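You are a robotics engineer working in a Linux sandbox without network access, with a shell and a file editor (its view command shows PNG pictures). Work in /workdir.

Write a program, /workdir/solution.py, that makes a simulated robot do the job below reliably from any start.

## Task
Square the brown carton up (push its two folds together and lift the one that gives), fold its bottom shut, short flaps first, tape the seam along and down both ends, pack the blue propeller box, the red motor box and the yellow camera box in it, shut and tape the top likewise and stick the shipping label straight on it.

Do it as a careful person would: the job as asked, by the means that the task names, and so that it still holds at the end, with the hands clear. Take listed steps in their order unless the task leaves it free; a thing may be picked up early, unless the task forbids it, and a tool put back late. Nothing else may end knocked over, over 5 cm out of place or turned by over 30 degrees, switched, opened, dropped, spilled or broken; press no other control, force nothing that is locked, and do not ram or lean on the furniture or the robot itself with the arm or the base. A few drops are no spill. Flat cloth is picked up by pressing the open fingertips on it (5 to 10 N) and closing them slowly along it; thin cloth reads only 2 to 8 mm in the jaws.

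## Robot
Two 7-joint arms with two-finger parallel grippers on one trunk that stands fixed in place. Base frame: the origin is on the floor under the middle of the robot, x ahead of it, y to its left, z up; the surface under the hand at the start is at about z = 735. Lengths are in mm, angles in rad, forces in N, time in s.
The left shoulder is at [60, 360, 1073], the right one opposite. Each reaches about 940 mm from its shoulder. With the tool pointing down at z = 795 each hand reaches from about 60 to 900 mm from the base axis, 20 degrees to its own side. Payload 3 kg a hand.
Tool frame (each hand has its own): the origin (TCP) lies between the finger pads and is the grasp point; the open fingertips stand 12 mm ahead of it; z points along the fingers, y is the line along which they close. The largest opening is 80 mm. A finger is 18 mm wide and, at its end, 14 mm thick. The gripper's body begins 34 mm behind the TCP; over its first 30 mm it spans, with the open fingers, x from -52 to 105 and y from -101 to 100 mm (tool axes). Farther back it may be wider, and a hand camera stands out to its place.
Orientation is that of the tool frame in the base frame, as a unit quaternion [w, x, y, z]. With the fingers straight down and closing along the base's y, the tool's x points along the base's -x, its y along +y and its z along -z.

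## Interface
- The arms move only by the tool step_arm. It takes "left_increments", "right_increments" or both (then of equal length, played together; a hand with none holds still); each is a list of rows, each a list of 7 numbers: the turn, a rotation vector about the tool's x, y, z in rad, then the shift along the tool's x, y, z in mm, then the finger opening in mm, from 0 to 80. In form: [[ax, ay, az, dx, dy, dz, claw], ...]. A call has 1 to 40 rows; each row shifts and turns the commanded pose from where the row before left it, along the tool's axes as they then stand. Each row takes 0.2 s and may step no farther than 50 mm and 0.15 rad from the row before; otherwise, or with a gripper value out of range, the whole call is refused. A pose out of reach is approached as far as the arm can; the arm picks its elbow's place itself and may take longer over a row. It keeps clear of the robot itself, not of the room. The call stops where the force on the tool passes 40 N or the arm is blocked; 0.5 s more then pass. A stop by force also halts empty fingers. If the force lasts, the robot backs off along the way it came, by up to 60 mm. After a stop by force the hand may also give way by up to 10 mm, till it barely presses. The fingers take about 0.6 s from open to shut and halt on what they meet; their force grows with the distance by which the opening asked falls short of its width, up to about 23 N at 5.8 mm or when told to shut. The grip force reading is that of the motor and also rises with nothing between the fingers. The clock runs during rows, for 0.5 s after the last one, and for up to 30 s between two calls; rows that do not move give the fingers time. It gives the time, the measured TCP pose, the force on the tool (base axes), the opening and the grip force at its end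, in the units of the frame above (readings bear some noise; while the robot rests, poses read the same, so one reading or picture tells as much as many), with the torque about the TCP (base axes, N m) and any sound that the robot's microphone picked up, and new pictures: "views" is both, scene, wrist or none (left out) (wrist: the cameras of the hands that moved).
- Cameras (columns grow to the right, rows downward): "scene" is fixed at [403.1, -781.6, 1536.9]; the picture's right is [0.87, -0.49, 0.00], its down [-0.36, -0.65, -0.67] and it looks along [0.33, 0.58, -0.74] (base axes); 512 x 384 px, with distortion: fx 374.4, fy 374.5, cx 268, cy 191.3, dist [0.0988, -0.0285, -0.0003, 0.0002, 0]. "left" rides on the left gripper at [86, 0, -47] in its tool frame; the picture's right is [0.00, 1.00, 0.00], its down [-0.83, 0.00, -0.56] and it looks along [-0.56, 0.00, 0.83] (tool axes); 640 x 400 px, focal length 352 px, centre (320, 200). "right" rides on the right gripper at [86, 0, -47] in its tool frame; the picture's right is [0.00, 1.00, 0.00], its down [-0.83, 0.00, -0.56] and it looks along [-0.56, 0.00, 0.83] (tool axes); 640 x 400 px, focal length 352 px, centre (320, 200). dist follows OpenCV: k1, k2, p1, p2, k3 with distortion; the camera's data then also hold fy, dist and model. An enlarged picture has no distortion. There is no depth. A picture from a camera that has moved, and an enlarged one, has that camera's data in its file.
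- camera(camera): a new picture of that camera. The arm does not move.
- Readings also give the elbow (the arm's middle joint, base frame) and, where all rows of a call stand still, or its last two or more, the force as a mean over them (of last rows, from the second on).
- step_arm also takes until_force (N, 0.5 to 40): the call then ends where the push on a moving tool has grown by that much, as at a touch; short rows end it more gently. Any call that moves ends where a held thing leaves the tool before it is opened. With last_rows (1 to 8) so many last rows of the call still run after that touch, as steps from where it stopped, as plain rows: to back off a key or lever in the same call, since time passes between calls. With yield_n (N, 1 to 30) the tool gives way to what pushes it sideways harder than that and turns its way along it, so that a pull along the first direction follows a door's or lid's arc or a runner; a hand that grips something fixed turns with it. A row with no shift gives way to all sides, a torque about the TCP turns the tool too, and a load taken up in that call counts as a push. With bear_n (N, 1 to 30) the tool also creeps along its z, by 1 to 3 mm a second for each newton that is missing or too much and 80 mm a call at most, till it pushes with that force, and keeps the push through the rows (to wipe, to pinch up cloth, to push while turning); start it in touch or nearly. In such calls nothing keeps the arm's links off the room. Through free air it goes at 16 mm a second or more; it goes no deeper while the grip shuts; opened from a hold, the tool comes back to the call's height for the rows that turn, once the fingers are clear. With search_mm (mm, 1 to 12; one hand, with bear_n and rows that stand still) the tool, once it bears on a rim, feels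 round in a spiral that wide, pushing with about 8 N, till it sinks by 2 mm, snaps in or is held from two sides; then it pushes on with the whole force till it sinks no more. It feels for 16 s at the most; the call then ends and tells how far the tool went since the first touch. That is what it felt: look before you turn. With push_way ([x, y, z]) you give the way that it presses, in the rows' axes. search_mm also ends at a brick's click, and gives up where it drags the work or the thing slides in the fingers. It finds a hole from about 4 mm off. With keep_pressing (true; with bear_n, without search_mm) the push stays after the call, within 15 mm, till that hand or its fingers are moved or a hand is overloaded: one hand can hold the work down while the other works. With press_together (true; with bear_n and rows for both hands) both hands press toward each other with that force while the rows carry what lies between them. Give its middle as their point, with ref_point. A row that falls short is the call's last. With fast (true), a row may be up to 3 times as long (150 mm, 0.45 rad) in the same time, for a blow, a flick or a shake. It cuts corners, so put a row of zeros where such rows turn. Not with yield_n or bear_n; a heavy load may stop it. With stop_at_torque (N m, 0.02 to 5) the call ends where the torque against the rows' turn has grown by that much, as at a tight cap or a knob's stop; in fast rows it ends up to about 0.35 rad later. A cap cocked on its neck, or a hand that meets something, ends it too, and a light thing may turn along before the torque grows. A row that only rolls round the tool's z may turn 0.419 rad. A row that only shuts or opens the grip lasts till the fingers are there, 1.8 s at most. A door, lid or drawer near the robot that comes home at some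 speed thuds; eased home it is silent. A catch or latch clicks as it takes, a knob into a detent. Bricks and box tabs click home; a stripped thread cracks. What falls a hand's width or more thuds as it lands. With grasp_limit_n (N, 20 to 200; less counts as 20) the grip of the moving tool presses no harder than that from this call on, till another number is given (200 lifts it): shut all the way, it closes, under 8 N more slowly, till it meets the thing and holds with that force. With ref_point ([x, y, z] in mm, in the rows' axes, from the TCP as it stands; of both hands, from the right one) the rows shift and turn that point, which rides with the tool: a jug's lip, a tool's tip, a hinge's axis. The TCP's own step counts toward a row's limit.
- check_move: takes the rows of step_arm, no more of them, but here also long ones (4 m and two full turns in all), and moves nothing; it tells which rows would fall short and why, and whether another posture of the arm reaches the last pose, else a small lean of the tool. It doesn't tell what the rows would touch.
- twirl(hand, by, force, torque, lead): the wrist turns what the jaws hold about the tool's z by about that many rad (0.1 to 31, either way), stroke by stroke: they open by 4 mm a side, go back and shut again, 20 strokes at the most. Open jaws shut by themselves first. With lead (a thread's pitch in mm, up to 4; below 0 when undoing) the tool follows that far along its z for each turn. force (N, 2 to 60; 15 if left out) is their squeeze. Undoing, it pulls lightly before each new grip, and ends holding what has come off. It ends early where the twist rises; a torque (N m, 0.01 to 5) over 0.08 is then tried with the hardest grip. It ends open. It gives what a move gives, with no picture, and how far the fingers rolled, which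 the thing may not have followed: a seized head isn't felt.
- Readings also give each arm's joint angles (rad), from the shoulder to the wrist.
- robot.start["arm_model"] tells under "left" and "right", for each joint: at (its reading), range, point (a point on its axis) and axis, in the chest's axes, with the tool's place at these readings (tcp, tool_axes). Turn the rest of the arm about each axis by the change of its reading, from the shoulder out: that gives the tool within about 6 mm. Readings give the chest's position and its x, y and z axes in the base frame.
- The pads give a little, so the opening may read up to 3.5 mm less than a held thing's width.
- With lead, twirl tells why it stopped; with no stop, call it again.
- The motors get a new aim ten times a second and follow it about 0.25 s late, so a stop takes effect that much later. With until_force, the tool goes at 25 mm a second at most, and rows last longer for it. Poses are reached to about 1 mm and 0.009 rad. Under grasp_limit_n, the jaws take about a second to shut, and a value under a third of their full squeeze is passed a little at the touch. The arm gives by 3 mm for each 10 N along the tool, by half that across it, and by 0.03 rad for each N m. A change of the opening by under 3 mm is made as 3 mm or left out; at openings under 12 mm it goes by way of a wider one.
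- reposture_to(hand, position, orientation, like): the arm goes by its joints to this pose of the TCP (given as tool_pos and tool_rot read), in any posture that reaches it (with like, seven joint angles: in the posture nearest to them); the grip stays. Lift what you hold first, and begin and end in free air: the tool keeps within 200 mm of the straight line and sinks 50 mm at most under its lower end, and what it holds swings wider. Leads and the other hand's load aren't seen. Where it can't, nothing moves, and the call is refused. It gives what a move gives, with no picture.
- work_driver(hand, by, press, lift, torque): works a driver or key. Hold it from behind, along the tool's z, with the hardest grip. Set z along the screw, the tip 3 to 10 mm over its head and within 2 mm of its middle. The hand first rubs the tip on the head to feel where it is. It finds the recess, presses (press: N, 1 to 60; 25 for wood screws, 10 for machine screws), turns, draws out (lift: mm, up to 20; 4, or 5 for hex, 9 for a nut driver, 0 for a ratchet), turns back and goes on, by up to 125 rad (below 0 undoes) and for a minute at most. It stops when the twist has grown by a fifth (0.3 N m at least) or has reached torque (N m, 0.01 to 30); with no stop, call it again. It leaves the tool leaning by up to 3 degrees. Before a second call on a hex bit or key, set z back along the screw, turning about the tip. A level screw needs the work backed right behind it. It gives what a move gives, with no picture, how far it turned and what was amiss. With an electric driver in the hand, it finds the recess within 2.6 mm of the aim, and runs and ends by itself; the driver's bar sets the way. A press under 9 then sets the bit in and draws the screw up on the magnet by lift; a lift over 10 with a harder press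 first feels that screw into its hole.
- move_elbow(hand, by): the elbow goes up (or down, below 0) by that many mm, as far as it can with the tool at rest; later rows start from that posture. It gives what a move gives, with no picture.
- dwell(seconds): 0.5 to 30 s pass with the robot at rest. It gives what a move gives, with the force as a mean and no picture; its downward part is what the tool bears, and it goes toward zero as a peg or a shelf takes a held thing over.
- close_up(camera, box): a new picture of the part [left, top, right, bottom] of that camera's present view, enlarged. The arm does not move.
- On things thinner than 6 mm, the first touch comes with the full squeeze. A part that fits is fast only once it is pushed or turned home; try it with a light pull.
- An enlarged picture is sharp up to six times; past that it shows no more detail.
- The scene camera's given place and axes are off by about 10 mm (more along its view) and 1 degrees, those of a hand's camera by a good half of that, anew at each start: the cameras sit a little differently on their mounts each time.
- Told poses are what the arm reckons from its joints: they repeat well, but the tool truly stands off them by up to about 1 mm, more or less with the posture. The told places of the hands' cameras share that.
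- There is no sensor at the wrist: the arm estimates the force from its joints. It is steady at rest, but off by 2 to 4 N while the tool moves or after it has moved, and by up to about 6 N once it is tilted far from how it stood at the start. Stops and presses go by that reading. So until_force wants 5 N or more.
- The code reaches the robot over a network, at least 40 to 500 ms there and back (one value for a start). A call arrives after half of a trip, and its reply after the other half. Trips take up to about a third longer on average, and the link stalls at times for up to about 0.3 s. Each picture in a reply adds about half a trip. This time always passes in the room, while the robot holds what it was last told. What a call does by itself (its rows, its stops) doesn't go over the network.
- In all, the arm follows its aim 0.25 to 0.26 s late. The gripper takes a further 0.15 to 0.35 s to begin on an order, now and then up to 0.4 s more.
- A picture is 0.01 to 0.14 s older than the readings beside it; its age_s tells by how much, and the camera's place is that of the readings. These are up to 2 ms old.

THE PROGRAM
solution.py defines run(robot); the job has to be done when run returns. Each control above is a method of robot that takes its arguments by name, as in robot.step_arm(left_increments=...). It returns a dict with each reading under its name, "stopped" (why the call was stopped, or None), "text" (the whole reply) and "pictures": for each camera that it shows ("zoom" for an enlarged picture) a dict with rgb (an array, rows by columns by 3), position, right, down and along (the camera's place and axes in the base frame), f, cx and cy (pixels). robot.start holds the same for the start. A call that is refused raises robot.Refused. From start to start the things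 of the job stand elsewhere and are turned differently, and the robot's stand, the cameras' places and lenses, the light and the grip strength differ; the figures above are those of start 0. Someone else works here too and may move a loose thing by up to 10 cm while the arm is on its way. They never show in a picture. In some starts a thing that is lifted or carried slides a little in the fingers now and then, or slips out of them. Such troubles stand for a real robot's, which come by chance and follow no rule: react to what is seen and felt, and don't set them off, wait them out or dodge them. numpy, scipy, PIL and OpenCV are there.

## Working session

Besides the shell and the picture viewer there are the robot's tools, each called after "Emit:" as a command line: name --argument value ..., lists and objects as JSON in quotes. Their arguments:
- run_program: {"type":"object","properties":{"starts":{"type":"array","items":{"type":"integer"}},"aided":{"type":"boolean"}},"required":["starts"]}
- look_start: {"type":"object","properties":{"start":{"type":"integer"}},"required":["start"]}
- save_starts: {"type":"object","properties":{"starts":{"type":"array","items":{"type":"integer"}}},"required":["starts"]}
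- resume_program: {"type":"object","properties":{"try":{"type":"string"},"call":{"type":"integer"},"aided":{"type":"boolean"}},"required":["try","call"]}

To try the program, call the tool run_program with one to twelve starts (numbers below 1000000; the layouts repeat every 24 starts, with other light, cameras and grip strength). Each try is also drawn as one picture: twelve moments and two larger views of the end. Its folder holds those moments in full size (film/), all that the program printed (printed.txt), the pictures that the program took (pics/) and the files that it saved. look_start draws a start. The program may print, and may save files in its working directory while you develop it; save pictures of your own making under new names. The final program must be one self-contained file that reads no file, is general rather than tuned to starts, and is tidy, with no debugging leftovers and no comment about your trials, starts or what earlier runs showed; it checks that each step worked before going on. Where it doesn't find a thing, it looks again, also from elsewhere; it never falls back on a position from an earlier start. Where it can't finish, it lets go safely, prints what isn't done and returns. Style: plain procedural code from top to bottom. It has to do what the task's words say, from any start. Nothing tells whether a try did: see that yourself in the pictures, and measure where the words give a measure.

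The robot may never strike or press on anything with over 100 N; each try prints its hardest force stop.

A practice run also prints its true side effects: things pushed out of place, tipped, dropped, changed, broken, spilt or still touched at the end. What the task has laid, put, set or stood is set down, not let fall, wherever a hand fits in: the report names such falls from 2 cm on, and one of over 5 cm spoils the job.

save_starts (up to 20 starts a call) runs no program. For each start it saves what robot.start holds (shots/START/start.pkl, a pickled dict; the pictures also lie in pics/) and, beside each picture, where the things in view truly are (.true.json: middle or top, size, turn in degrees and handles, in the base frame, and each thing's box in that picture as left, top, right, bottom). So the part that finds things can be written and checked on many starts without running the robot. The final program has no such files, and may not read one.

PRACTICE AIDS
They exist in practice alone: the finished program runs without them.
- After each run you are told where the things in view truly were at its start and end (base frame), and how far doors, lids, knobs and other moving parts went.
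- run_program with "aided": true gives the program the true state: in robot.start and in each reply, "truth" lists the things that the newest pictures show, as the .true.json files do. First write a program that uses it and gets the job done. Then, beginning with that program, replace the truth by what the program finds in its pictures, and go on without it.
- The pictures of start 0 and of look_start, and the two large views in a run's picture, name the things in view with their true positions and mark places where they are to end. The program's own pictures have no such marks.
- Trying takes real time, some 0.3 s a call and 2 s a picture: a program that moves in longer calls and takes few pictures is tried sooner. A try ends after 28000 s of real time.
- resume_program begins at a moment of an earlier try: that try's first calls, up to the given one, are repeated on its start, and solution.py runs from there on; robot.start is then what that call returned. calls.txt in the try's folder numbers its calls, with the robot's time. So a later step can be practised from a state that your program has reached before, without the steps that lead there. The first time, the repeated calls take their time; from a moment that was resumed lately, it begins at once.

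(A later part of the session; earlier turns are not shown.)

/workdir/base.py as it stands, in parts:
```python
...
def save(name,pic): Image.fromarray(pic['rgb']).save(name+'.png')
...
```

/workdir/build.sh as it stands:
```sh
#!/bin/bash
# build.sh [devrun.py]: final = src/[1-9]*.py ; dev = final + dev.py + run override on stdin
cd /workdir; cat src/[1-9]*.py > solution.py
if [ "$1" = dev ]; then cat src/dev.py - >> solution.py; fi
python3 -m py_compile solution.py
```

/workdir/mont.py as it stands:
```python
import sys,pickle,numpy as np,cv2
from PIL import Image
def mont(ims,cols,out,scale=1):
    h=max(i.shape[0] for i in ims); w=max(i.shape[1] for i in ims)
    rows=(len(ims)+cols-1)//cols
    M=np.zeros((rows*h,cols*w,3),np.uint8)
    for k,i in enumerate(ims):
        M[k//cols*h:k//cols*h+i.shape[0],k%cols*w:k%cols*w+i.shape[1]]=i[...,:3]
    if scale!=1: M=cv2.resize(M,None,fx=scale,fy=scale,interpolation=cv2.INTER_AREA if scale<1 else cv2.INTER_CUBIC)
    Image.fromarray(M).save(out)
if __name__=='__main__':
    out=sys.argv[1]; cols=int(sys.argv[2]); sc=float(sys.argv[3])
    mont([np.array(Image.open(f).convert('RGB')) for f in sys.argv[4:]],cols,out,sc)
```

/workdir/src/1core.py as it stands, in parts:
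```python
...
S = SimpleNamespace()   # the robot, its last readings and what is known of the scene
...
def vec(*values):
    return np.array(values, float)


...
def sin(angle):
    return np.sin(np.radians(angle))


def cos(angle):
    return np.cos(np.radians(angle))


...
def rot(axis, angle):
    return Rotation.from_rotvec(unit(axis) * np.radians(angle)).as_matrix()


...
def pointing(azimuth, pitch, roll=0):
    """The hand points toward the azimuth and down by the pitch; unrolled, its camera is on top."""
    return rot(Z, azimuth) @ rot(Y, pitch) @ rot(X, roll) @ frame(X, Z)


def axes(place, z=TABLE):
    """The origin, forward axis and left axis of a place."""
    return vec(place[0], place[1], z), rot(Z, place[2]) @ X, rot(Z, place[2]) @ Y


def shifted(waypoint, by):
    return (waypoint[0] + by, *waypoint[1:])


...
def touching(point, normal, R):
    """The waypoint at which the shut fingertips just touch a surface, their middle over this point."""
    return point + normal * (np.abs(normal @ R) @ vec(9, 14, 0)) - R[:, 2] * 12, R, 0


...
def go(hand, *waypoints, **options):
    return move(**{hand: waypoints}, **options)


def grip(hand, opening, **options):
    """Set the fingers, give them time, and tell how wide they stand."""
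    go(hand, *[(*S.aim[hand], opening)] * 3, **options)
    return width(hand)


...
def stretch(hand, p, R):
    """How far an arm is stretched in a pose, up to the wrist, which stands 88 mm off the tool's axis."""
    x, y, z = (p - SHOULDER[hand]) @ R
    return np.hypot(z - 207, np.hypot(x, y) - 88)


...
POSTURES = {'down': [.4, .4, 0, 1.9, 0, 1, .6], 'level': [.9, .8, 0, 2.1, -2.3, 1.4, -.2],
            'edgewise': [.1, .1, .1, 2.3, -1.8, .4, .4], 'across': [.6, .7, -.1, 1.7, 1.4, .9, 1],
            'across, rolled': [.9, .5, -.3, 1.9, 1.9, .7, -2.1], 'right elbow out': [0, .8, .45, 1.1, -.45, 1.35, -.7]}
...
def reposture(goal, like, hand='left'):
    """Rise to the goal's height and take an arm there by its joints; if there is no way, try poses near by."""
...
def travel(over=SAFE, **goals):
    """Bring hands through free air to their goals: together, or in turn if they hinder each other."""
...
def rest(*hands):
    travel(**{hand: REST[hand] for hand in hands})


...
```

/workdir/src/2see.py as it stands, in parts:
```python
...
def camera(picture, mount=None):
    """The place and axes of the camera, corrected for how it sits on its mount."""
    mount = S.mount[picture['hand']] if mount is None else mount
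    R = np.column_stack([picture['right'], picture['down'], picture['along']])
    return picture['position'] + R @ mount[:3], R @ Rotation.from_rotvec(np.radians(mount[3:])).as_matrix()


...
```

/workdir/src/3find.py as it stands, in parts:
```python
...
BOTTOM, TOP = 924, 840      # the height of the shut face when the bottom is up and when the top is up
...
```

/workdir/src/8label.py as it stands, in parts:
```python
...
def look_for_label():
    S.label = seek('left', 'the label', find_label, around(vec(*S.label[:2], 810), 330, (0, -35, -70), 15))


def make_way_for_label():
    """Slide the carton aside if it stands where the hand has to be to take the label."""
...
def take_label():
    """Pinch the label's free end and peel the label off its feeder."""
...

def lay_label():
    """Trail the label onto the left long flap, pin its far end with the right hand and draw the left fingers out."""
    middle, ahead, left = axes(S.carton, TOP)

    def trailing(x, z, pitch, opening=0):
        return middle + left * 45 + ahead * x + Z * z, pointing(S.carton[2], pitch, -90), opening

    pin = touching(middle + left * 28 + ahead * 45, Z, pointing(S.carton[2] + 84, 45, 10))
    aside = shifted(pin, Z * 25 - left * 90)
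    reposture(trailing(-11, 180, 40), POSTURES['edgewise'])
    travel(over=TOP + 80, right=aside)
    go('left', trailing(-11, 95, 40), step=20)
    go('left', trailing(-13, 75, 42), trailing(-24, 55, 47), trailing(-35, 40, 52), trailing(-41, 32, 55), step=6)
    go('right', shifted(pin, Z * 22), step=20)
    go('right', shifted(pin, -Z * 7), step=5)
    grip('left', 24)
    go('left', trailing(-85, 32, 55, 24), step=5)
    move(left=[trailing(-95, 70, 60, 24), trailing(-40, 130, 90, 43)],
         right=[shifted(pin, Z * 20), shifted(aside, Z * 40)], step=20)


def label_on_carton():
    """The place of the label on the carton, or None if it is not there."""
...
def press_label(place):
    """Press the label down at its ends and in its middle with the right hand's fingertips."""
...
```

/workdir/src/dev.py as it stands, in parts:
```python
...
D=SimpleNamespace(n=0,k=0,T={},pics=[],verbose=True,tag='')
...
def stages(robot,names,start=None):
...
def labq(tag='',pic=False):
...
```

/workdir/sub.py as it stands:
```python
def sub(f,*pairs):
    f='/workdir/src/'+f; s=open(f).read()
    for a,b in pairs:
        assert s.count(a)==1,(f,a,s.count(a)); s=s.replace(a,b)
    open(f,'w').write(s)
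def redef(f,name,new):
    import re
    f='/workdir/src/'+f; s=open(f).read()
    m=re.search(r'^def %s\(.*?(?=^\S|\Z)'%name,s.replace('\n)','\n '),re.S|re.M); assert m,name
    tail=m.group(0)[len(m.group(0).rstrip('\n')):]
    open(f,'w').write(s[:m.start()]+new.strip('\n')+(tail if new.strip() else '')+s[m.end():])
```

```bash
cd /workdir && cat src/9run.py && cat runs/116_start61/log.txt | cut -c1-220 | tail -50; tail -30 solution.py
```

```text
# ---------------------------------------------------------------- the job

def square_carton():
    for attempt in range(3):
        drag_carton()
        if square_up(harder=attempt):
            step_onto_roof()
            return true_up()
    raise Trouble('the folds of the flat carton could not be caught')


def fold_bottom():
    crease_bottom_short_flaps()
    stand_bottom_up()
    fold_long_flaps(BOTTOM, 0)


def tape_bottom():
    tape(BOTTOM)


def open_top():
    turn_over()
    look_at_carton(TOP, standing_edges(TOP, 0, True))
    slide(S.upright, 0)
    look_at_carton(TOP, standing_edges(TOP, 0, True))
    spread_long_flaps()


def fold_top():
    rest('left')
    look_at_carton(TOP, OPEN)
    for attempt in range(2):
        crease_top_short_flaps()
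        travel(over=960, left=REST['left'])
        if short_flaps_are_down(TOP, SPREAD):
            slide(S.standing, SPREAD)
            return fold_long_flaps(TOP, SPREAD)
    raise Trouble('the short flaps did not stay down')


def tape_top():
    tape(TOP)


def hands_clear():
    rest(*HANDS)


STEPS = {
    'finding the things': survey,
    'clearing room for the work': clear_the_table,
    'squaring the carton up': square_carton,
    'folding the bottom shut': fold_bottom,
    'taping the bottom': tape_bottom,
    'turning the carton over': open_top,
    'packing the boxes': pack_boxes,
    'folding the top shut': fold_top,
    'taping the top': tape_top,
    'sticking the label on': stick_label,
    'taking the hands away': hands_clear,
}


def let_go_safely():
    """Lower what the hands hold until it rests, open them and draw them away."""
    S.aim = {hand: pose(hand) for hand in HANDS}
    loaded = [hand for hand in HANDS if S.claw[hand] == 0 and width(hand) > 1]
    if S.carrying:
        loaded = HANDS
    with suppress(Trouble, S.robot.Refused):
        if loaded == ['right'] and width('right') > 15:     # the tape gun
            free_right_hand()
        elif loaded:
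            drop = min(S.aim[hand][0][2] for hand in loaded) - TABLE - 25
            move(**{hand: [shifted(S.aim[hand], -Z * drop)] for hand in loaded}, step=8, until_force=8)
    with suppress(Trouble, S.robot.Refused):
        move(**{hand: [(*S.aim[hand], min(width(hand) + 20, 80))] * 3 for hand in HANDS})
        move(**{hand: [back_off(S.aim[hand], 70)] for hand in HANDS}, step=15)
    with suppress(Trouble, S.robot.Refused):
        hands_clear()


def run(robot):
    begin(robot)
    for k, step in enumerate(STEPS.values()):
        try:
            step()
        except (Trouble, robot.Refused) as trouble:
            let_go_safely()
            print(f'Stopped, because {trouble}. Not done: ' + ', '.join(list(STEPS)[k:]) + '.')
            return
    print('The carton is packed, taped and labelled.')
#319 r(520,-520,1090) e(0,0,0) F(0,1,-1) g80  
#320 l(706,270,1022) e(1,0,-1) F(-1,-2,-1) g80  
#322 r(700,-263,1082) e(1,0,-1) F(0,0,1) g80  
   look q0.75 n1 (693,-81,2) err (-1,0,0)
#324 r(520,-521,1090) e(0,-1,0) F(2,3,0) g80  
#325 l(706,270,1022) e(1,0,-1) F(-1,-1,-1) g56  
   refused reposture_to it found no way there; nothing moved
#326 l(706,270,1022) e(1,0,-1) F(-1,-1,-1) g56  
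#327 l(744,329,1045) e(39,59,23) F(-2,-2,0) g56 j6!0.12  
#328 l(710,326,1021) e(0,-2,0) F(-2,-2,0) g56  
#329 l(768,301,831) e(0,-1,1) F(-2,-2,0) g56  
#330 l(800,286,831) e(0,-1,1) F(-3,-3,1) g56  
#331 l(796,288,835) e(0,-1,1) F(-2,-3,1) g0  
#332 l(760,305,933) e(0,-1,1) F(-1,-2,0) g0  
#333 l(760,304,969) e(0,-1,1) F(-2,-3,0) g0  
#334 l(830,451,965) e(-1,1,1) F(1,-4,1) g0  
      L  feeder (-60,196,123) carton (197,545,93) yaw -80.0 tilt 49 hand (-1,-8,52) [76.0, 114.0, 0.0] [883.0, 982.0] 
#336 l(830,450,1021) e(-1,0,1) F(0,-5,0) g0  
      L  feeder (-59,195,179) carton (197,544,149) yaw -80.0 tilt 49 hand (-1,-8,52) [76.0, 114.0, 0.0] [940.0, 1039.0] 
#339 l(681,-35,1020) e(-150,-486,0) F(-1,-3,1) g0  
#340 r(741,-150,880) e(1,-1,-1) F(0,0,2) g0  
      L  feeder (14,-328,170) carton (25,45,140) yaw -88.0 tilt 51 hand (-1,-8,52) [76.0, 114.0, 0.0] [937.0, 1022.0] 
#343 r(741,-149,882) e(0,0,0) F(1,0,1) g0  
      L  feeder (14,-328,170) carton (25,45,140) yaw -88.0 tilt 51 hand (-1,-8,53) [76.0, 114.0, 0.0] [937.0, 1022.0] 
#346 l(680,-37,936) e(0,-1,1) F(-2,-3,1) g0  
      L  feeder (13,-329,85) carton (24,44,55) yaw -88.0 tilt 51 hand (0,-9,53) [76.0, 114.0, 0.0] [852.0, 938.0] 
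#349 l(650,-38,872) e(-1,-1,0) F(0,-2,0) g0  
      L  feeder (-2,-338,47) carton (5,43,17) yaw -87.0 tilt 4 hand (-1,30,40) [76.0, 114.0, 0.0] [839.0, 875.0] 
#352 r(739,-65,880) e(2,-6,2) F(6,-11,4) g0  
      L  feeder (-5,-335,46) carton (5,47,16) yaw -88.0 tilt 2 hand (-1,30,38) [76.0, 114.0, 0.0] [839.0, 873.0] 
#355 r(737,-59,855) e(0,0,6) F(0,-3,14) g0  
      L  feeder (-3,-339,47) carton (4,43,17) yaw -88.0 tilt 6 hand (-2,29,40) [76.0, 114.0, 0.0] [839.0, 875.0] 
#358 l(649,-38,872) e(-1,-1,0) F(-5,-2,1) g24  
      L  feeder (-8,-341,44) carton (-1,43,14) yaw -88.0 tilt 15 hand (-1,24,39) [76.0, 114.0, 0.0] [839.0, 869.0] 
#361 l(606,-41,873) e(0,-1,1) F(-1,-2,0) g24  
      L  feeder (-10,-342,30) carton (-4,43,0) yaw -88.0 tilt 0 hand (-1,48,74) [76.0, 114.0, 0.0] [839.0, 840.0] 
#364 l(651,-38,970) e(0,0,0) F(-1,0,-1) g43 r(740,-150,921) e(0,-1,0) F(-1,-1,4) g0  
      L  feeder (-10,-342,30) carton (-4,43,0) yaw -88.0 tilt 0 hand (-1,37,130) [76.0, 114.0, 0.0] [839.0, 840.0] 
#367 l(419,299,1089) e(-1,-1,-1) F(-1,0,0) g80 r(701,-265,1082) e(0,-1,0) F(1,0,1) g79  
   look q0.78 n1 (685,-81,2) err (-1,1,0)
#370 r(704,-37,864) e(0,0,0) F(-1,0,2) g43  
#371 r(704,-37,854) e(0,0,0) F(-1,1,3) g43  
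#372 r(704,-37,852) e(0,0,5) F(-4,-1,12) g43  
#373 r(703,-37,864) e(-1,0,0) F(1,1,0) g43  
#374 r(672,-38,853) e(0,0,-1) F(0,1,0) g43  
#375 r(672,-38,852) e(0,0,5) F(-4,-1,10) g44  
#376 r(672,-38,864) e(0,0,0) F(0,2,-2) g43  
#377 l(419,299,1090) e(-1,-1,0) F(-2,0,0) g80 r(693,-266,1082) e(0,-1,0) F(0,-1,1) g80  
   look q0.75 n1 (685,-81,2) err (-1,1,0)
      L  feeder (-10,-342,30) carton (4,43,0) yaw -88.0 tilt 0 hand (-270,-336,250) [76.0, 114.0, 0.0] [839.0, 840.0] 
    for cam in('left','scene','right'):
        r=S.robot.r.camera(camera=cam); D.n+=1; T={x['name']:x for x in r['truth']}; D.T.update(T)
        if 'shipping label' in T: return T['shipping label'],r['pictures'][cam]['rgb']
    return None,None
def lshow(tag):
    t,im=ltruth(); f=D.T['label feeder']
    if not t: log('   ',tag,'unseen'); return None,None
    c=vec(*t['centre']); a=(c-vec(*f['centre'][:2],810))@rot(Z,f['yaw']+90)+X*26; h=(c-pose('left')[0])@pose('left')[1]
    log('   ',tag,'feeder',I(a),'yaw',round(wrap(t['yaw']-f['yaw'])),'tilt',t['tilt'],'hand',I(h),'F',I(force('left'))); return a,h
def lay_back(home):
    middle,ahead,_=axes(home,810); middle=middle-ahead*3
    def trailing(x, z, pitch, opening=0): return middle + ahead * x + Z * z, pointing(home[2], pitch, -90), opening
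    go('left', trailing(-11, 120, 40), trailing(-11, 90, 40), step=20)
    go('left', trailing(-13, 75, 42), trailing(-22, 55, 48), trailing(-32, 35, 58), trailing(-38, 27, 65), step=6)
    grip('left', 24)
    go('left', trailing(-80, 27, 65, 24), step=5)
    go('left', trailing(-95, 70, 60, 24), step=15)
def run(robot):
    def f():
        rest('right'); look_for_label(); make_way_for_label(); rest('right')
        take_label(); labq()
        global move
        old=move
        def g(*a,**o):
            r=old(*a,**o); labq(); D.k+=1; Image.fromarray(S.robot.r.camera(camera='right')['pictures']['right']['rgb']).save('s%02d.png'%D.k); D.n+=1; return r
        move=g
        try: lay_label()
        finally: move=old
        place=label_on_carton(); press_label(place); place=label_on_carton(); labq()
    stages(robot,[f],'/workdir/runs/110_start61/mark_tape_top.pkl')
```

```bash
cd /workdir && ls runs/116_start61/ runs/116_start61/film | head -60; python3 mont.py v/m.png 2 1 runs/116_start61/s05.png runs/116_start61/s06.png runs/116_start61/s07.png runs/116_start61/s08.png; grep -n "def hand_points" -A22 src/*.py
```

```text
runs/116_start61/:
calls.txt
film
film.png
log.txt
pics
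pics.pkl
printed.txt
s01.png
s02.png
s03.png
s04.png
s05.png
s06.png
s07.png
s08.png
s09.png
s10.png
solution.py

runs/116_start61/film:
00_877s.png
01_877s.png
02_878s.png
03_878s.png
04_878s.png
05_925s.png
06_925s.png
07_976s.png
08_976s.png
09_976s.png
10_992s.png
11_992s.png
src/4boxes.py:46:def hand_points(opening):
src/4boxes.py-47-    """Points on the outside of the fingers, the gripper's body and its camera, in tool axes."""
src/4boxes.py-48-    half = opening / 2
src/4boxes.py-49-    finger = (half, 12), (half + 14, 12), (half + 26, -8)
src/4boxes.py-50-    points = [(x, s * y, z) for x in (-10, 10) for s in (-1, 1) for y, z in finger]
src/4boxes.py-51-    points += [(x, y, z) for x in (-19, 19) for y in np.linspace(-102, 102, 9) for z in (-34, -100)]
src/4boxes.py-52-    points += [(x, y, z) for x in (-52, 80, 115) for y in (-17, 17) for z in (-45, -85)]
src/4boxes.py-53-    return np.array(points + [(50 * cos(a), 50 * sin(a), z) for a in range(0, 360, 45) for z in (-112, -160, -200)])
src/4boxes.py-54-
src/4boxes.py-55-
src/4boxes.py-56-def gap(points, solids):
src/4boxes.py-57-    """The least distance from points to solids, each a place, half a length, half a width and a top."""
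src/4boxes.py-58-    least = np.inf
src/4boxes.py-59-    for place, length, breadth, top in solids:
src/4boxes.py-60-        local = (points - vec(*place[:2], top)) @ rot(Z, place[2])
src/4boxes.py-61-        outside = np.stack([np.abs(local[..., 0]) - length, np.abs(local[..., 1]) - breadth, local[..., 2]], -1)
src/4boxes.py-62-        distances = np.linalg.norm(np.maximum(outside, 0), axis=-1) + np.minimum(outside.max(-1), 0)
src/4boxes.py-63-        least = np.minimum(least, distances.min(-1))
src/4boxes.py-64-    return least
src/4boxes.py-65-
src/4boxes.py-66-
src/4boxes.py-67-def feeder():
src/4boxes.py-68-    return vec(*placed(S.label[None], vec(14, 0, 0)[None])[0, 0, :2], S.label[2]), 73, 60, 812
```

View /workdir/v/m.png

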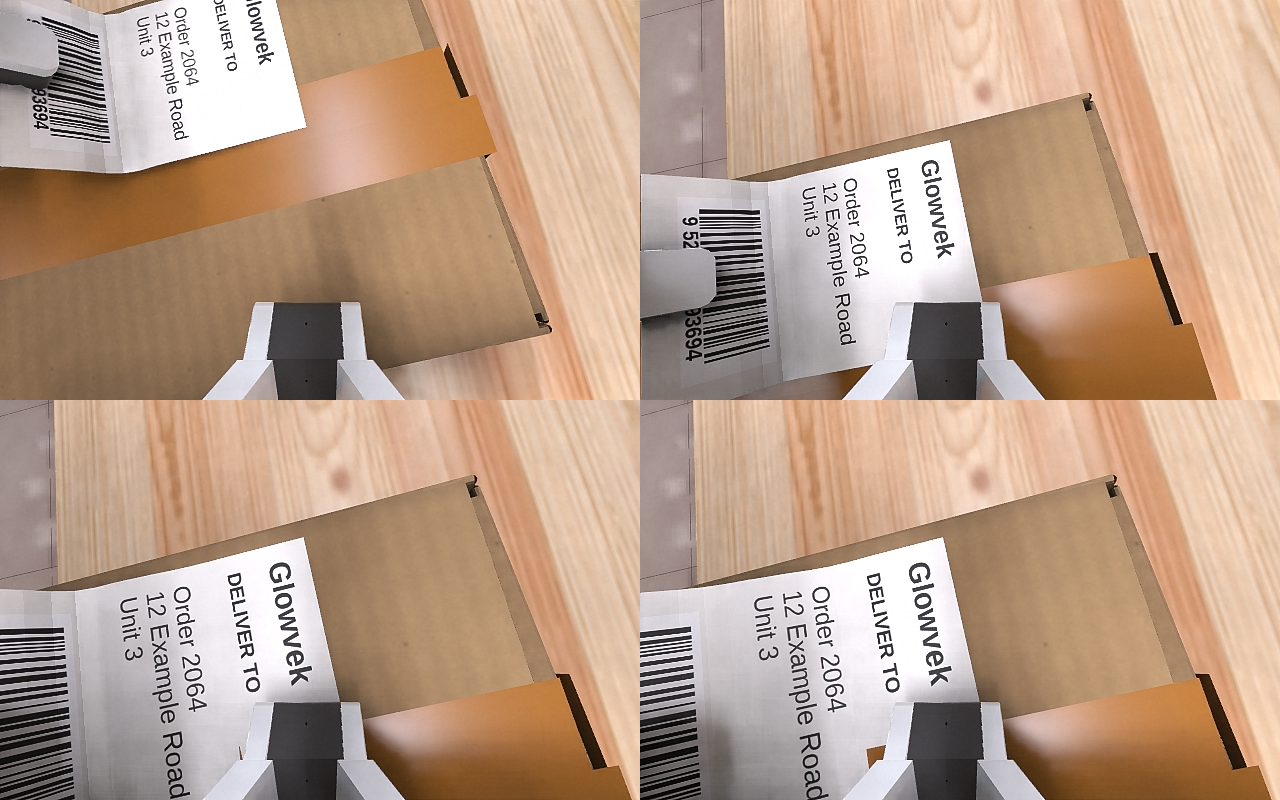

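```bash
cd /workdir && cat > t_clear.py <<'E'
import numpy as np, itertools
exec(open('src/1core.py').read())
from scipy.spatial import cKDTree
def boxpts(xr,yr,zr,d=5):
    g=[np.linspace(a,b,max(2,int((b-a)/d)+1)) for a,b in (xr,yr,zr)]
    P=np.stack(np.meshgrid(*g),-1).reshape(-1,3)
    m=np.zeros(len(P),bool)
    for k,(a,b) in enumerate((xr,yr,zr)): m|=(P[:,k]==a)|(P[:,k]==b)
    return P[m]
def hand(w):
    parts={'tip':np.vstack([boxpts((-9,9),(s*w/2+min(0,s*14),s*w/2+max(0,s*14)),(-6,12)) for s in(-1,1)]),
     'root':np.vstack([boxpts((-10.5,10.5),(s*w/2+min(0,s*26),s*w/2+max(0,s*26)),(-34,-8)) for s in(-1,1)]),
     'body':boxpts((-19,19),(-102,102),(-100,-34)),'block':boxpts((-52,-19),(-12,12),(-85,-45)),
     'cam':boxpts((80,115),(-21,21),(-83,-40)),'bracket':boxpts((19,80),(-12,12),(-85,-70)),
     'link':np.array([(47*cos(a),47*sin(a),z) for a in range(0,360,6) for z in range(-200,-111,5)])}
    return parts
def dist(A,pa,B,pb):
    best=(1e9,)
    for n,P in A.items():
        t=cKDTree(P@pa[1].T+pa[0])
        for m,Q in B.items():
            d=t.query(Q@pb[1].T+pb[0])[0].min()
            if d<best[0]: best=(round(d,1),n,m)
    return best
def carton(H,p):
    best=(1e9,)
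    for n,P in H.items():
        if n=='tip': continue
        L=P@p[1].T+p[0]; o=np.stack([abs(L[:,0])-123,abs(L[:,1])-88,L[:,2]],-1)
        d=(np.linalg.norm(np.maximum(o,0),axis=-1)+np.minimum(o.max(-1),0)).min()
        if d<best[0]: best=(round(d,1),n)
    return best
H0,H24=hand(0),hand(24)
if __name__=='__main__':
  for lp in ((-41,32,55),(-43,31,52)):
    L=(vec(lp[0],45,lp[1]),pointing(0,lp[2],-90))
    print('left',lp,carton(H24,L))
    for az,pi,ro,px,py in ((84,45,10,45,28),(84,45,25,45,28),(84,50,25,45,28),(90,45,25,45,28),(90,40,20,45,24),(90,30,15,45,24),(90,25,10,45,22),(90,55,35,45,24),(90,60,40,45,24),(90,50,25,47,22),(95,50,30,47,22)):
        pin=touching(vec(px,py,0),Z,pointing(az,pi,ro))
        print('  ',(az,pi,ro,px,py),[dist(H24,L,H0,shifted(pin,Z*z+Y*y)) for z,y in((22,-40),(22,0),(10,0),(0,0))],carton(H0,shifted(pin,-Z*1)))
E
python3 t_clear.py
```

```text
left (-41, 32, 55) (np.float64(13.2), 'body')
   (84, 45, 10, 45, 28) [(np.float64(9.3), 'block', 'body'), (np.float64(1.4), 'block', 'body'), (np.float64(0.5), 'body', 'body'), (np.float64(0.6), 'body', 'body')] (np.float64(9.6), 'block')
   (84, 45, 25, 45, 28) [(np.float64(9.8), 'block', 'body'), (np.float64(0.8), 'body', 'body'), (np.float64(1.3), 'body', 'body'), (np.float64(1.1), 'root', 'body')] (np.float64(-1.2), 'body')
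   (84, 50, 25, 45, 28) [(np.float64(6.5), 'block', 'body'), (np.float64(1.4), 'body', 'body'), (np.float64(1.0), 'root', 'body'), (np.float64(0.9), 'root', 'body')] (np.float64(4.5), 'body')
   (90, 45, 25, 45, 28) [(np.float64(18.0), 'block', 'body'), (np.float64(0.9), 'body', 'body'), (np.float64(1.1), 'body', 'body'), (np.float64(1.1), 'root', 'body')] (np.float64(1.8), 'body')
   (90, 40, 20, 45, 24) [(np.float64(24.6), 'block', 'body'), (np.float64(1.6), 'block', 'body'), (np.float64(2.4), 'block', 'body'), (np.float64(4.1), 'body', 'body')] (np.float64(2.0), 'body')
   (90, 30, 15, 45, 24) [(np.float64(31.8), 'block', 'body'), (np.float64(3.7), 'block', 'body'), (np.float64(5.5), 'block', 'body'), (np.float64(7.3), 'block', 'body')] (np.float64(-8.0), 'block')
   (90, 25, 10, 45, 22) [(np.float64(38.4), 'block', 'body'), (np.float64(3.5), 'block', 'body'), (np.float64(5.3), 'block', 'body'), (np.float64(11.9), 'block', 'body')] (np.float64(-15.0), 'block')
   (90, 55, 35, 45, 24) [(np.float64(8.1), 'body', 'body'), (np.float64(0.7), 'body', 'body'), (np.float64(0.8), 'body', 'body'), (np.float64(0.6), 'body', 'body')] (np.float64(3.0), 'body')
   (90, 60, 40, 45, 24) [(np.float64(0.7), 'body', 'body'), (np.float64(0.6), 'body', 'body'), (np.float64(0.9), 'body', 'body'), (np.float64(1.2), 'body', 'body')] (np.float64(6.7), 'body')
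   (90, 50, 25, 47, 22) [(np.float64(19.6), 'block', 'body'), (np.float64(0.5), 'body', 'body'), (np.float64(0.9), 'body', 'body'), (np.float64(1.4), 'body', 'body')] (np.float64(7.0), 'body')
   (95, 50, 30, 47, 22) [(np.float64(25.3), 'block', 'body'), (np.float64(0.3), 'body', 'body'), (np.float64(1.0), 'body', 'body'), (np.float64(1.9), 'body', 'body')] (np.float64(3.7), 'body')
left (-43, 31, 52) (np.float64(9.2), 'body')
   (84, 45, 10, 45, 28) [(np.float64(12.9), 'block', 'body'), (np.float64(1.0), 'body', 'body'), (np.float64(1.8), 'body', 'body'), (np.float64(1.0), 'body', 'body')] (np.float64(9.6), 'block')
   (84, 45, 25, 45, 28) [(np.float64(12.7), 'block', 'body'), (np.float64(1.2), 'body', 'body'), (np.float64(0.9), 'body', 'body'), (np.float64(0.8), 'body', 'body')] (np.float64(-1.2), 'body')
   (84, 50, 25, 45, 28) [(np.float64(10.7), 'block', 'body'), (np.float64(1.2), 'body', 'body'), (np.float64(0.8), 'body', 'body'), (np.float64(0.7), 'root', 'body')] (np.float64(4.5), 'body')
   (90, 45, 25, 45, 28) [(np.float64(21.1), 'block', 'body'), (np.float64(0.6), 'body', 'body'), (np.float64(1.7), 'body', 'body'), (np.float64(0.9), 'body', 'body')] (np.float64(1.8), 'body')
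   (90, 40, 20, 45, 24) [(np.float64(27.8), 'block', 'body'), (np.float64(4.2), 'block', 'body'), (np.float64(3.8), 'body', 'body'), (np.float64(3.7), 'body', 'body')] (np.float64(2.0), 'body')
   (90, 30, 15, 45, 24) [(np.float64(34.6), 'block', 'body'), (np.float64(6.0), 'block', 'body'), (np.float64(8.9), 'block', 'body'), (np.float64(11.2), 'block', 'body')] (np.float64(-8.0), 'block')
   (90, 25, 10, 45, 22) [(np.float64(39.8), 'block', 'body'), (np.float64(7.5), 'block', 'body'), (np.float64(9.3), 'block', 'body'), (np.float64(12.9), 'block', 'body')] (np.float64(-15.0), 'block')
   (90, 55, 35, 45, 24) [(np.float64(7.7), 'body', 'body'), (np.float64(0.6), 'body', 'body'), (np.float64(0.8), 'body', 'body'), (np.float64(0.8), 'body', 'body')] (np.float64(3.0), 'body')
   (90, 60, 40, 45, 24) [(np.float64(1.1), 'body', 'body'), (np.float64(1.2), 'body', 'body'), (np.float64(0.2), 'body', 'body'), (np.float64(1.0), 'root', 'body')] (np.float64(6.7), 'body')
   (90, 50, 25, 47, 22) [(np.float64(23.0), 'block', 'body'), (np.float64(1.2), 'body', 'body'), (np.float64(1.2), 'body', 'body'), (np.float64(0.7), 'body', 'body')] (np.float64(7.0), 'body')
   (95, 50, 30, 47, 22) [(np.float64(28.8), 'block', 'body'), (np.float64(0.5), 'body', 'body'), (np.float64(1.3), 'body', 'body'), (np.float64(0.8), 'body', 'body')] (np.float64(3.7), 'body')
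```

```bash
cd /workdir && cat > t_clear2.py <<'E'
from t_clear import *
L=(vec(-41,45,32),pointing(0,55,-90))
PL=np.vstack(list(H24.values()))@L[1].T+L[0]; T=cKDTree(PL)
PR=np.vstack([v[::3] for v in H0.values()]); PN=np.vstack([v[::3] for k,v in H0.items() if k!='tip'])
res=[]
for az in range(0,181,10):
  for pi in range(30,91,10):
    for ro in range(-180,180,10):
      for px,py in((45,26),(45,60)):
        pin=touching(vec(px,py,0),Z,pointing(az,pi,ro))
        Q=PN@pin[1].T+pin[0]; o=np.stack([abs(Q[:,0])-123,abs(Q[:,1])-88,Q[:,2]],-1)
        c=(np.linalg.norm(np.maximum(o,0),axis=-1)+np.minimum(o.max(-1),0)).min()
        if c<6: continue
        W=PR@pin[1].T+pin[0]
        d=min(T.query(W+Z*z,distance_upper_bound=60)[0].min() for z in (0,15))
        if d<8: continue
        st=[stretch('right',vec(cx,cy,840)+rot(Z,cw)@pin[0],rot(Z,cw)@pin[1]) for cx,cy,cw in((700,-80,2),(690,-130,24),(600,-130,10))]
        res.append((round(min(d,c),1),round(d,1),round(c,1),az,pi,ro,px,py,[round(s) for s in st]))
res.sort(reverse=True)
print(len(res))
for r in [r for r in res if max(r[-1])<715][:30]: print(r)
print()
for r in res[:10]: print(r)
E
time python3 t_clear2.py | sed 's/np.float64//g'; grep -h "look q" runs/110_*/log.txt | tail -0; for r in runs/110_* runs/107_*; do grep "look q" $r/log.txt | tail -1; done
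```

```text
288
((17.2), (17.2), (20.1), 140, 70, -150, 45, 26, [701, 690, 597])
((16.4), (16.4), (19.0), 140, 70, 130, 45, 26, [701, 690, 597])
((15.3), (15.3), (19.5), 130, 60, 30, 45, 26, [705, 710, 607])
((14.5), (14.5), (16.3), 110, 50, 20, 45, 26, [672, 695, 581])
((13.8), (13.8), (15.0), 110, 70, 110, 45, 26, [663, 658, 561])
((13.5), (13.5), (19.7), 150, 70, 40, 45, 26, [712, 697, 607])
((13.5), (13.5), (17.8), 130, 70, -160, 45, 26, [689, 681, 586])
((13.3), (13.3), (19.7), 150, 70, -140, 45, 26, [712, 697, 607])
((13.2), (13.2), (20.1), 150, 70, -150, 45, 26, [712, 697, 607])
((12.8), (12.8), (19.7), 150, 70, 140, 45, 26, [712, 697, 607])
((12.8), (12.8), (17.0), 120, 70, 120, 45, 26, [676, 670, 574])
((12.7), (12.7), (17.0), 130, 70, 120, 45, 26, [689, 681, 586])
((12.5), (12.5), (21.2), 130, 60, 10, 45, 60, [714, 705, 611])
((11.6), (11.6), (19.0), 130, 70, 130, 45, 26, [689, 681, 586])
((11.5), (11.5), (20.3), 130, 70, 30, 45, 26, [689, 681, 586])
((11.0), (11.0), (14.2), 130, 60, 150, 45, 26, [705, 710, 607])
((10.7), (10.7), (18.0), 120, 50, 10, 45, 60, [704, 712, 607])
((10.5), (10.5), (17.8), 140, 70, -160, 45, 26, [701, 690, 597])
((10.2), (10.2), (20.1), 130, 70, -150, 45, 26, [689, 681, 586])
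((10.0), (10.0), (19.0), 150, 70, 130, 45, 26, [712, 697, 607])
((9.8), (9.8), (19.0), 140, 70, -50, 45, 26, [701, 690, 597])
((9.6), (9.6), (17.8), 120, 70, -160, 45, 26, [676, 670, 574])
((9.6), (9.6), (16.4), 120, 70, -170, 45, 26, [676, 670, 574])
((9.4), (14.2), (9.4), 130, 60, 140, 45, 26, [705, 710, 607])
((9.4), (11.0), (9.4), 120, 60, 140, 45, 26, [686, 694, 589])
((9.2), (9.2), (19.7), 140, 70, 40, 45, 26, [701, 690, 597])
((9.2), (9.2), (16.4), 130, 70, -60, 45, 26, [689, 681, 586])
((9.0), (9.0), (20.4), 110, 60, 20, 45, 26, [667, 676, 570])
((9.0), (9.0), (19.0), 150, 70, -50, 45, 26, [712, 697, 607])
((8.8), (8.8), (13.6), 100, 70, 100, 45, 26, [650, 646, 548])

((21.1), (27.8), (21.1), 180, 50, -180, 45, 26, [812, 788, 706])
((21.1), (27.6), (21.1), 180, 50, -180, 45, 60, [823, 788, 713])
((20.3), (26.5), (20.3), 180, 50, -170, 45, 26, [812, 788, 706])
((20.3), (26.4), (20.3), 180, 50, -170, 45, 60, [823, 788, 713])
((19.7), (26.9), (19.7), 170, 50, 170, 45, 26, [800, 786, 697])
((19.7), (26.5), (19.7), 180, 50, 170, 45, 26, [812, 788, 706])
((19.7), (26.5), (19.7), 170, 50, 170, 45, 60, [810, 785, 703])
((19.7), (26.4), (19.7), 180, 50, 170, 45, 60, [823, 788, 713])
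((19.4), (20.4), (19.4), 180, 60, -150, 45, 60, [786, 748, 674])
((18.8), (18.9), (18.8), 140, 50, 20, 45, 60, [752, 751, 653])
   look q0.80 n1 (638,-137,16) err (-1,1,0)
   look q0.78 n1 (654,-150,-1) err (0,0,0)
   look q0.67 n1 (597,-236,5) err (0,2,1)
   look q0.74 n1 (693,-81,2) err (-1,0,0)
   look q0.78 n1 (691,-81,2) err (0,-1,0)
   look q0.56 n1 (658,-160,7) err (1,0,-1)
   look q0.75 n1 (634,-129,15) err (-1,0,0)
   look q0.80 n1 (671,-130,8) err (0,1,1)
   look q0.84 n1 (637,-151,12) err (0,-1,0)
   look q0.72 n1 (597,-122,23) err (-1,0,0)
   look q0.59 n1 (598,-122,24) err (-1,0,0)
   look q0.84 n1 (584,-173,18) err (-1,1,0)
   look q0.82 n1 (671,-128,7) err (0,0,0)
   look q0.87 n1 (602,-125,24) err (0,0,0)
   look q0.76 n1 (574,-157,18) err (-1,0,0)
   look q0.72 n1 (696,-114,-6) err (-1,-1,0)
   look q0.71 n1 (637,-129,15) err (-1,-1,-1)
   look q0.74 n1 (634,-137,15) err (0,0,1)
   look q0.80 n1 (638,-184,9) err (0,0,0)
   look q0.83 n1 (627,-120,-25) err (-1,1,-1)
   look q0.78 n1 (632,-123,15) err (-1,0,0)
   look q0.74 n1 (634,-136,15) err (0,0,1)
   look q0.74 n1 (600,-121,24) err (-1,-1,0)
   look q0.66 n1 (669,-137,7) err (0,1,0)
real	0m26.499s
user	0m26.554s
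sys	0m0.092s
```

```bash
cd /workdir && cat > t_clear2.py <<'E'
from t_clear import *
L=(vec(-41,45,32),pointing(0,55,-90))
PL=np.vstack(list(H24.values()))@L[1].T+L[0]; T=cKDTree(PL)
res=[]
for w in (0,43,80):
 H=hand(w); PR=np.vstack([v[::3] for v in H.values()]); PN=np.vstack([v[::3] for k,v in H.items() if k!='tip'])
 for az in range(70,151,10):
  for pi in range(40,81,10):
    for ro in range(-30,50,5):
        R=pointing(az,pi,ro); tips=np.array([(x,s*(w/2+y),12) for x in(-9,9) for s in(-1,1) for y in (0,14)])@R.T
        low=tips[tips[:,2]<tips[:,2].min()+.1]; low=low[low[:,0].argsort()][:2 if len(low)>2 else 1].mean(0)
        pin=(vec(42,22,0)-low,R)
        Q=PN@pin[1].T+pin[0]; o=np.stack([abs(Q[:,0])-123,abs(Q[:,1])-88,Q[:,2]],-1)
        c=(np.linalg.norm(np.maximum(o,0),axis=-1)+np.minimum(o.max(-1),0)).min()
        if c<6: continue
        W=PR@pin[1].T+pin[0]
        d=min(T.query(W+Z*z,distance_upper_bound=60)[0].min() for z in (0,15))
        if d<8: continue
        st=[stretch('right',vec(cx,cy,840)+rot(Z,cw)@pin[0],rot(Z,cw)@pin[1]) for cx,cy,cw in((700,-80,2),(690,-130,24),(600,-130,10))]
        res.append((round(d,1),round(c,1),w,az,pi,ro,pin[0].round().tolist(),[round(s) for s in st]))
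res.sort(reverse=True)
print(len(res))
for r in [r for r in res if max(r[-1])<712][:24]: print(r)
E
time python3 t_clear2.py | sed 's/np.float64//g'
```

```text
179
((33.7), (11.4), 80, 90, 40, -10, [94.0, 25.0, 22.0], [671, 700, 582])
((33.2), (7.4), 80, 90, 40, -5, [95.0, 22.0, 18.0], [672, 703, 584])
((30.6), (16.0), 80, 100, 50, 0, [88.0, 29.0, 15.0], [691, 710, 599])
((28.2), (14.7), 80, 80, 40, -15, [92.0, 19.0, 25.0], [645, 672, 555])
((27.8), (20.3), 80, 90, 50, -10, [94.0, 28.0, 21.0], [674, 692, 580])
((27.2), (21.2), 80, 100, 60, -10, [91.0, 41.0, 20.0], [696, 699, 597])
((26.0), (11.4), 80, 80, 40, -10, [93.0, 16.0, 22.0], [646, 674, 556])
((25.6), (21.5), 80, 100, 60, -5, [93.0, 37.0, 17.0], [698, 702, 599])
((25.2), (19.2), 80, 90, 50, -5, [95.0, 25.0, 18.0], [675, 694, 582])
((24.5), (6.2), 43, 90, 40, -5, [77.0, 21.0, 17.0], [654, 685, 566])
((24.4), (14.7), 80, 90, 40, -15, [92.0, 27.0, 25.0], [669, 698, 580])
((23.8), (7.4), 80, 80, 40, -5, [94.0, 12.0, 18.0], [647, 676, 558])
((23.3), (19.8), 80, 90, 50, -15, [92.0, 32.0, 24.0], [673, 689, 579])
((23.1), (20.8), 80, 90, 60, -15, [92.0, 36.0, 22.0], [679, 682, 580])
((22.8), (18.1), 43, 90, 50, -5, [77.0, 24.0, 17.0], [657, 676, 564])
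((21.8), (21.8), 80, 100, 60, 0, [88.0, 32.0, 15.0], [692, 697, 594])
((21.7), (19.3), 80, 80, 50, -20, [91.0, 26.0, 27.0], [651, 666, 556])
((21.4), (16.0), 80, 90, 50, 0, [89.0, 21.0, 15.0], [669, 689, 576])
((21.3), (19.8), 80, 80, 50, -15, [93.0, 23.0, 24.0], [652, 668, 558])
((20.9), (6.2), 43, 80, 40, -5, [76.0, 15.0, 17.0], [630, 658, 540])
((20.6), (12.5), 80, 70, 40, -20, [90.0, 13.0, 28.0], [622, 644, 529])
((19.8), (21.4), 80, 110, 70, -10, [86.0, 52.0, 18.0], [710, 695, 605])
((19.8), (21.2), 80, 90, 60, -10, [94.0, 32.0, 20.0], [680, 685, 581])
((19.2), (12.5), 80, 80, 40, -20, [90.0, 22.0, 28.0], [644, 669, 553])
real	0m8.043s
user	0m8.104s
sys	0m0.093s
```

```bash
cd /workdir && python3 - <<'E'
from sub import *
redef('8label.py','lay_label','''def lay_label():
    """Trail the label onto the left long flap, pin its far end with a right finger and draw the left fingers out."""
    middle, ahead, left = axes(S.carton, TOP)

    def trailing(x, z, pitch, opening=0):
        return middle + left * 45 + ahead * x + Z * z, pointing(S.carton[2], pitch, -90), opening

    pin = middle + ahead * 92 + left * 30 + Z * 21, pointing(S.carton[2] + 90, 50, -10), 80
    aside = shifted(pin, Z * 25 - left * 70)
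    reposture(trailing(-15, 180, 40), POSTURES['edgewise'])
    travel(over=TOP + 80, right=aside)
    go('left', trailing(-15, 95, 40), step=20)
    go('left', trailing(-17, 75, 42), trailing(-27, 55, 47), trailing(-36, 40, 52), trailing(-41, 32, 55), step=6)
    go('right', shifted(pin, Z * 15), step=20)
    go('right', shifted(pin, -Z * 7), step=5)
    grip('left', 24)
    go('left', trailing(-85, 32, 55, 24), step=5)
    move(left=[trailing(-95, 70, 60, 24), trailing(-40, 130, 90, 43)],
         right=[shifted(pin, Z * 20), shifted(aside, Z * 40)], step=20)
''')
E
cat > /tmp/labrun.py <<'E'
def run(robot):
    def f():
        rest('right'); look_for_label(); make_way_for_label(); rest('right')
        take_label(); labq()
        global move
        old=move
        def g(*a,**o):
            r=old(*a,**o); labq(); D.k+=1; Image.fromarray(S.robot.r.camera(camera='right')['pictures']['right']['rgb']).save('s%02d.png'%D.k); D.n+=1; return r
        move=g
        try: lay_label()
        finally: move=old
        place=label_on_carton(); press_label(place); place=label_on_carton(); labq()
    stages(robot,[f],'/workdir/runs/110_startNN/mark_tape_top.pkl')
E
sed s/NN/62/ /tmp/labrun.py | ./build.sh dev
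```

```text
(no output)
```

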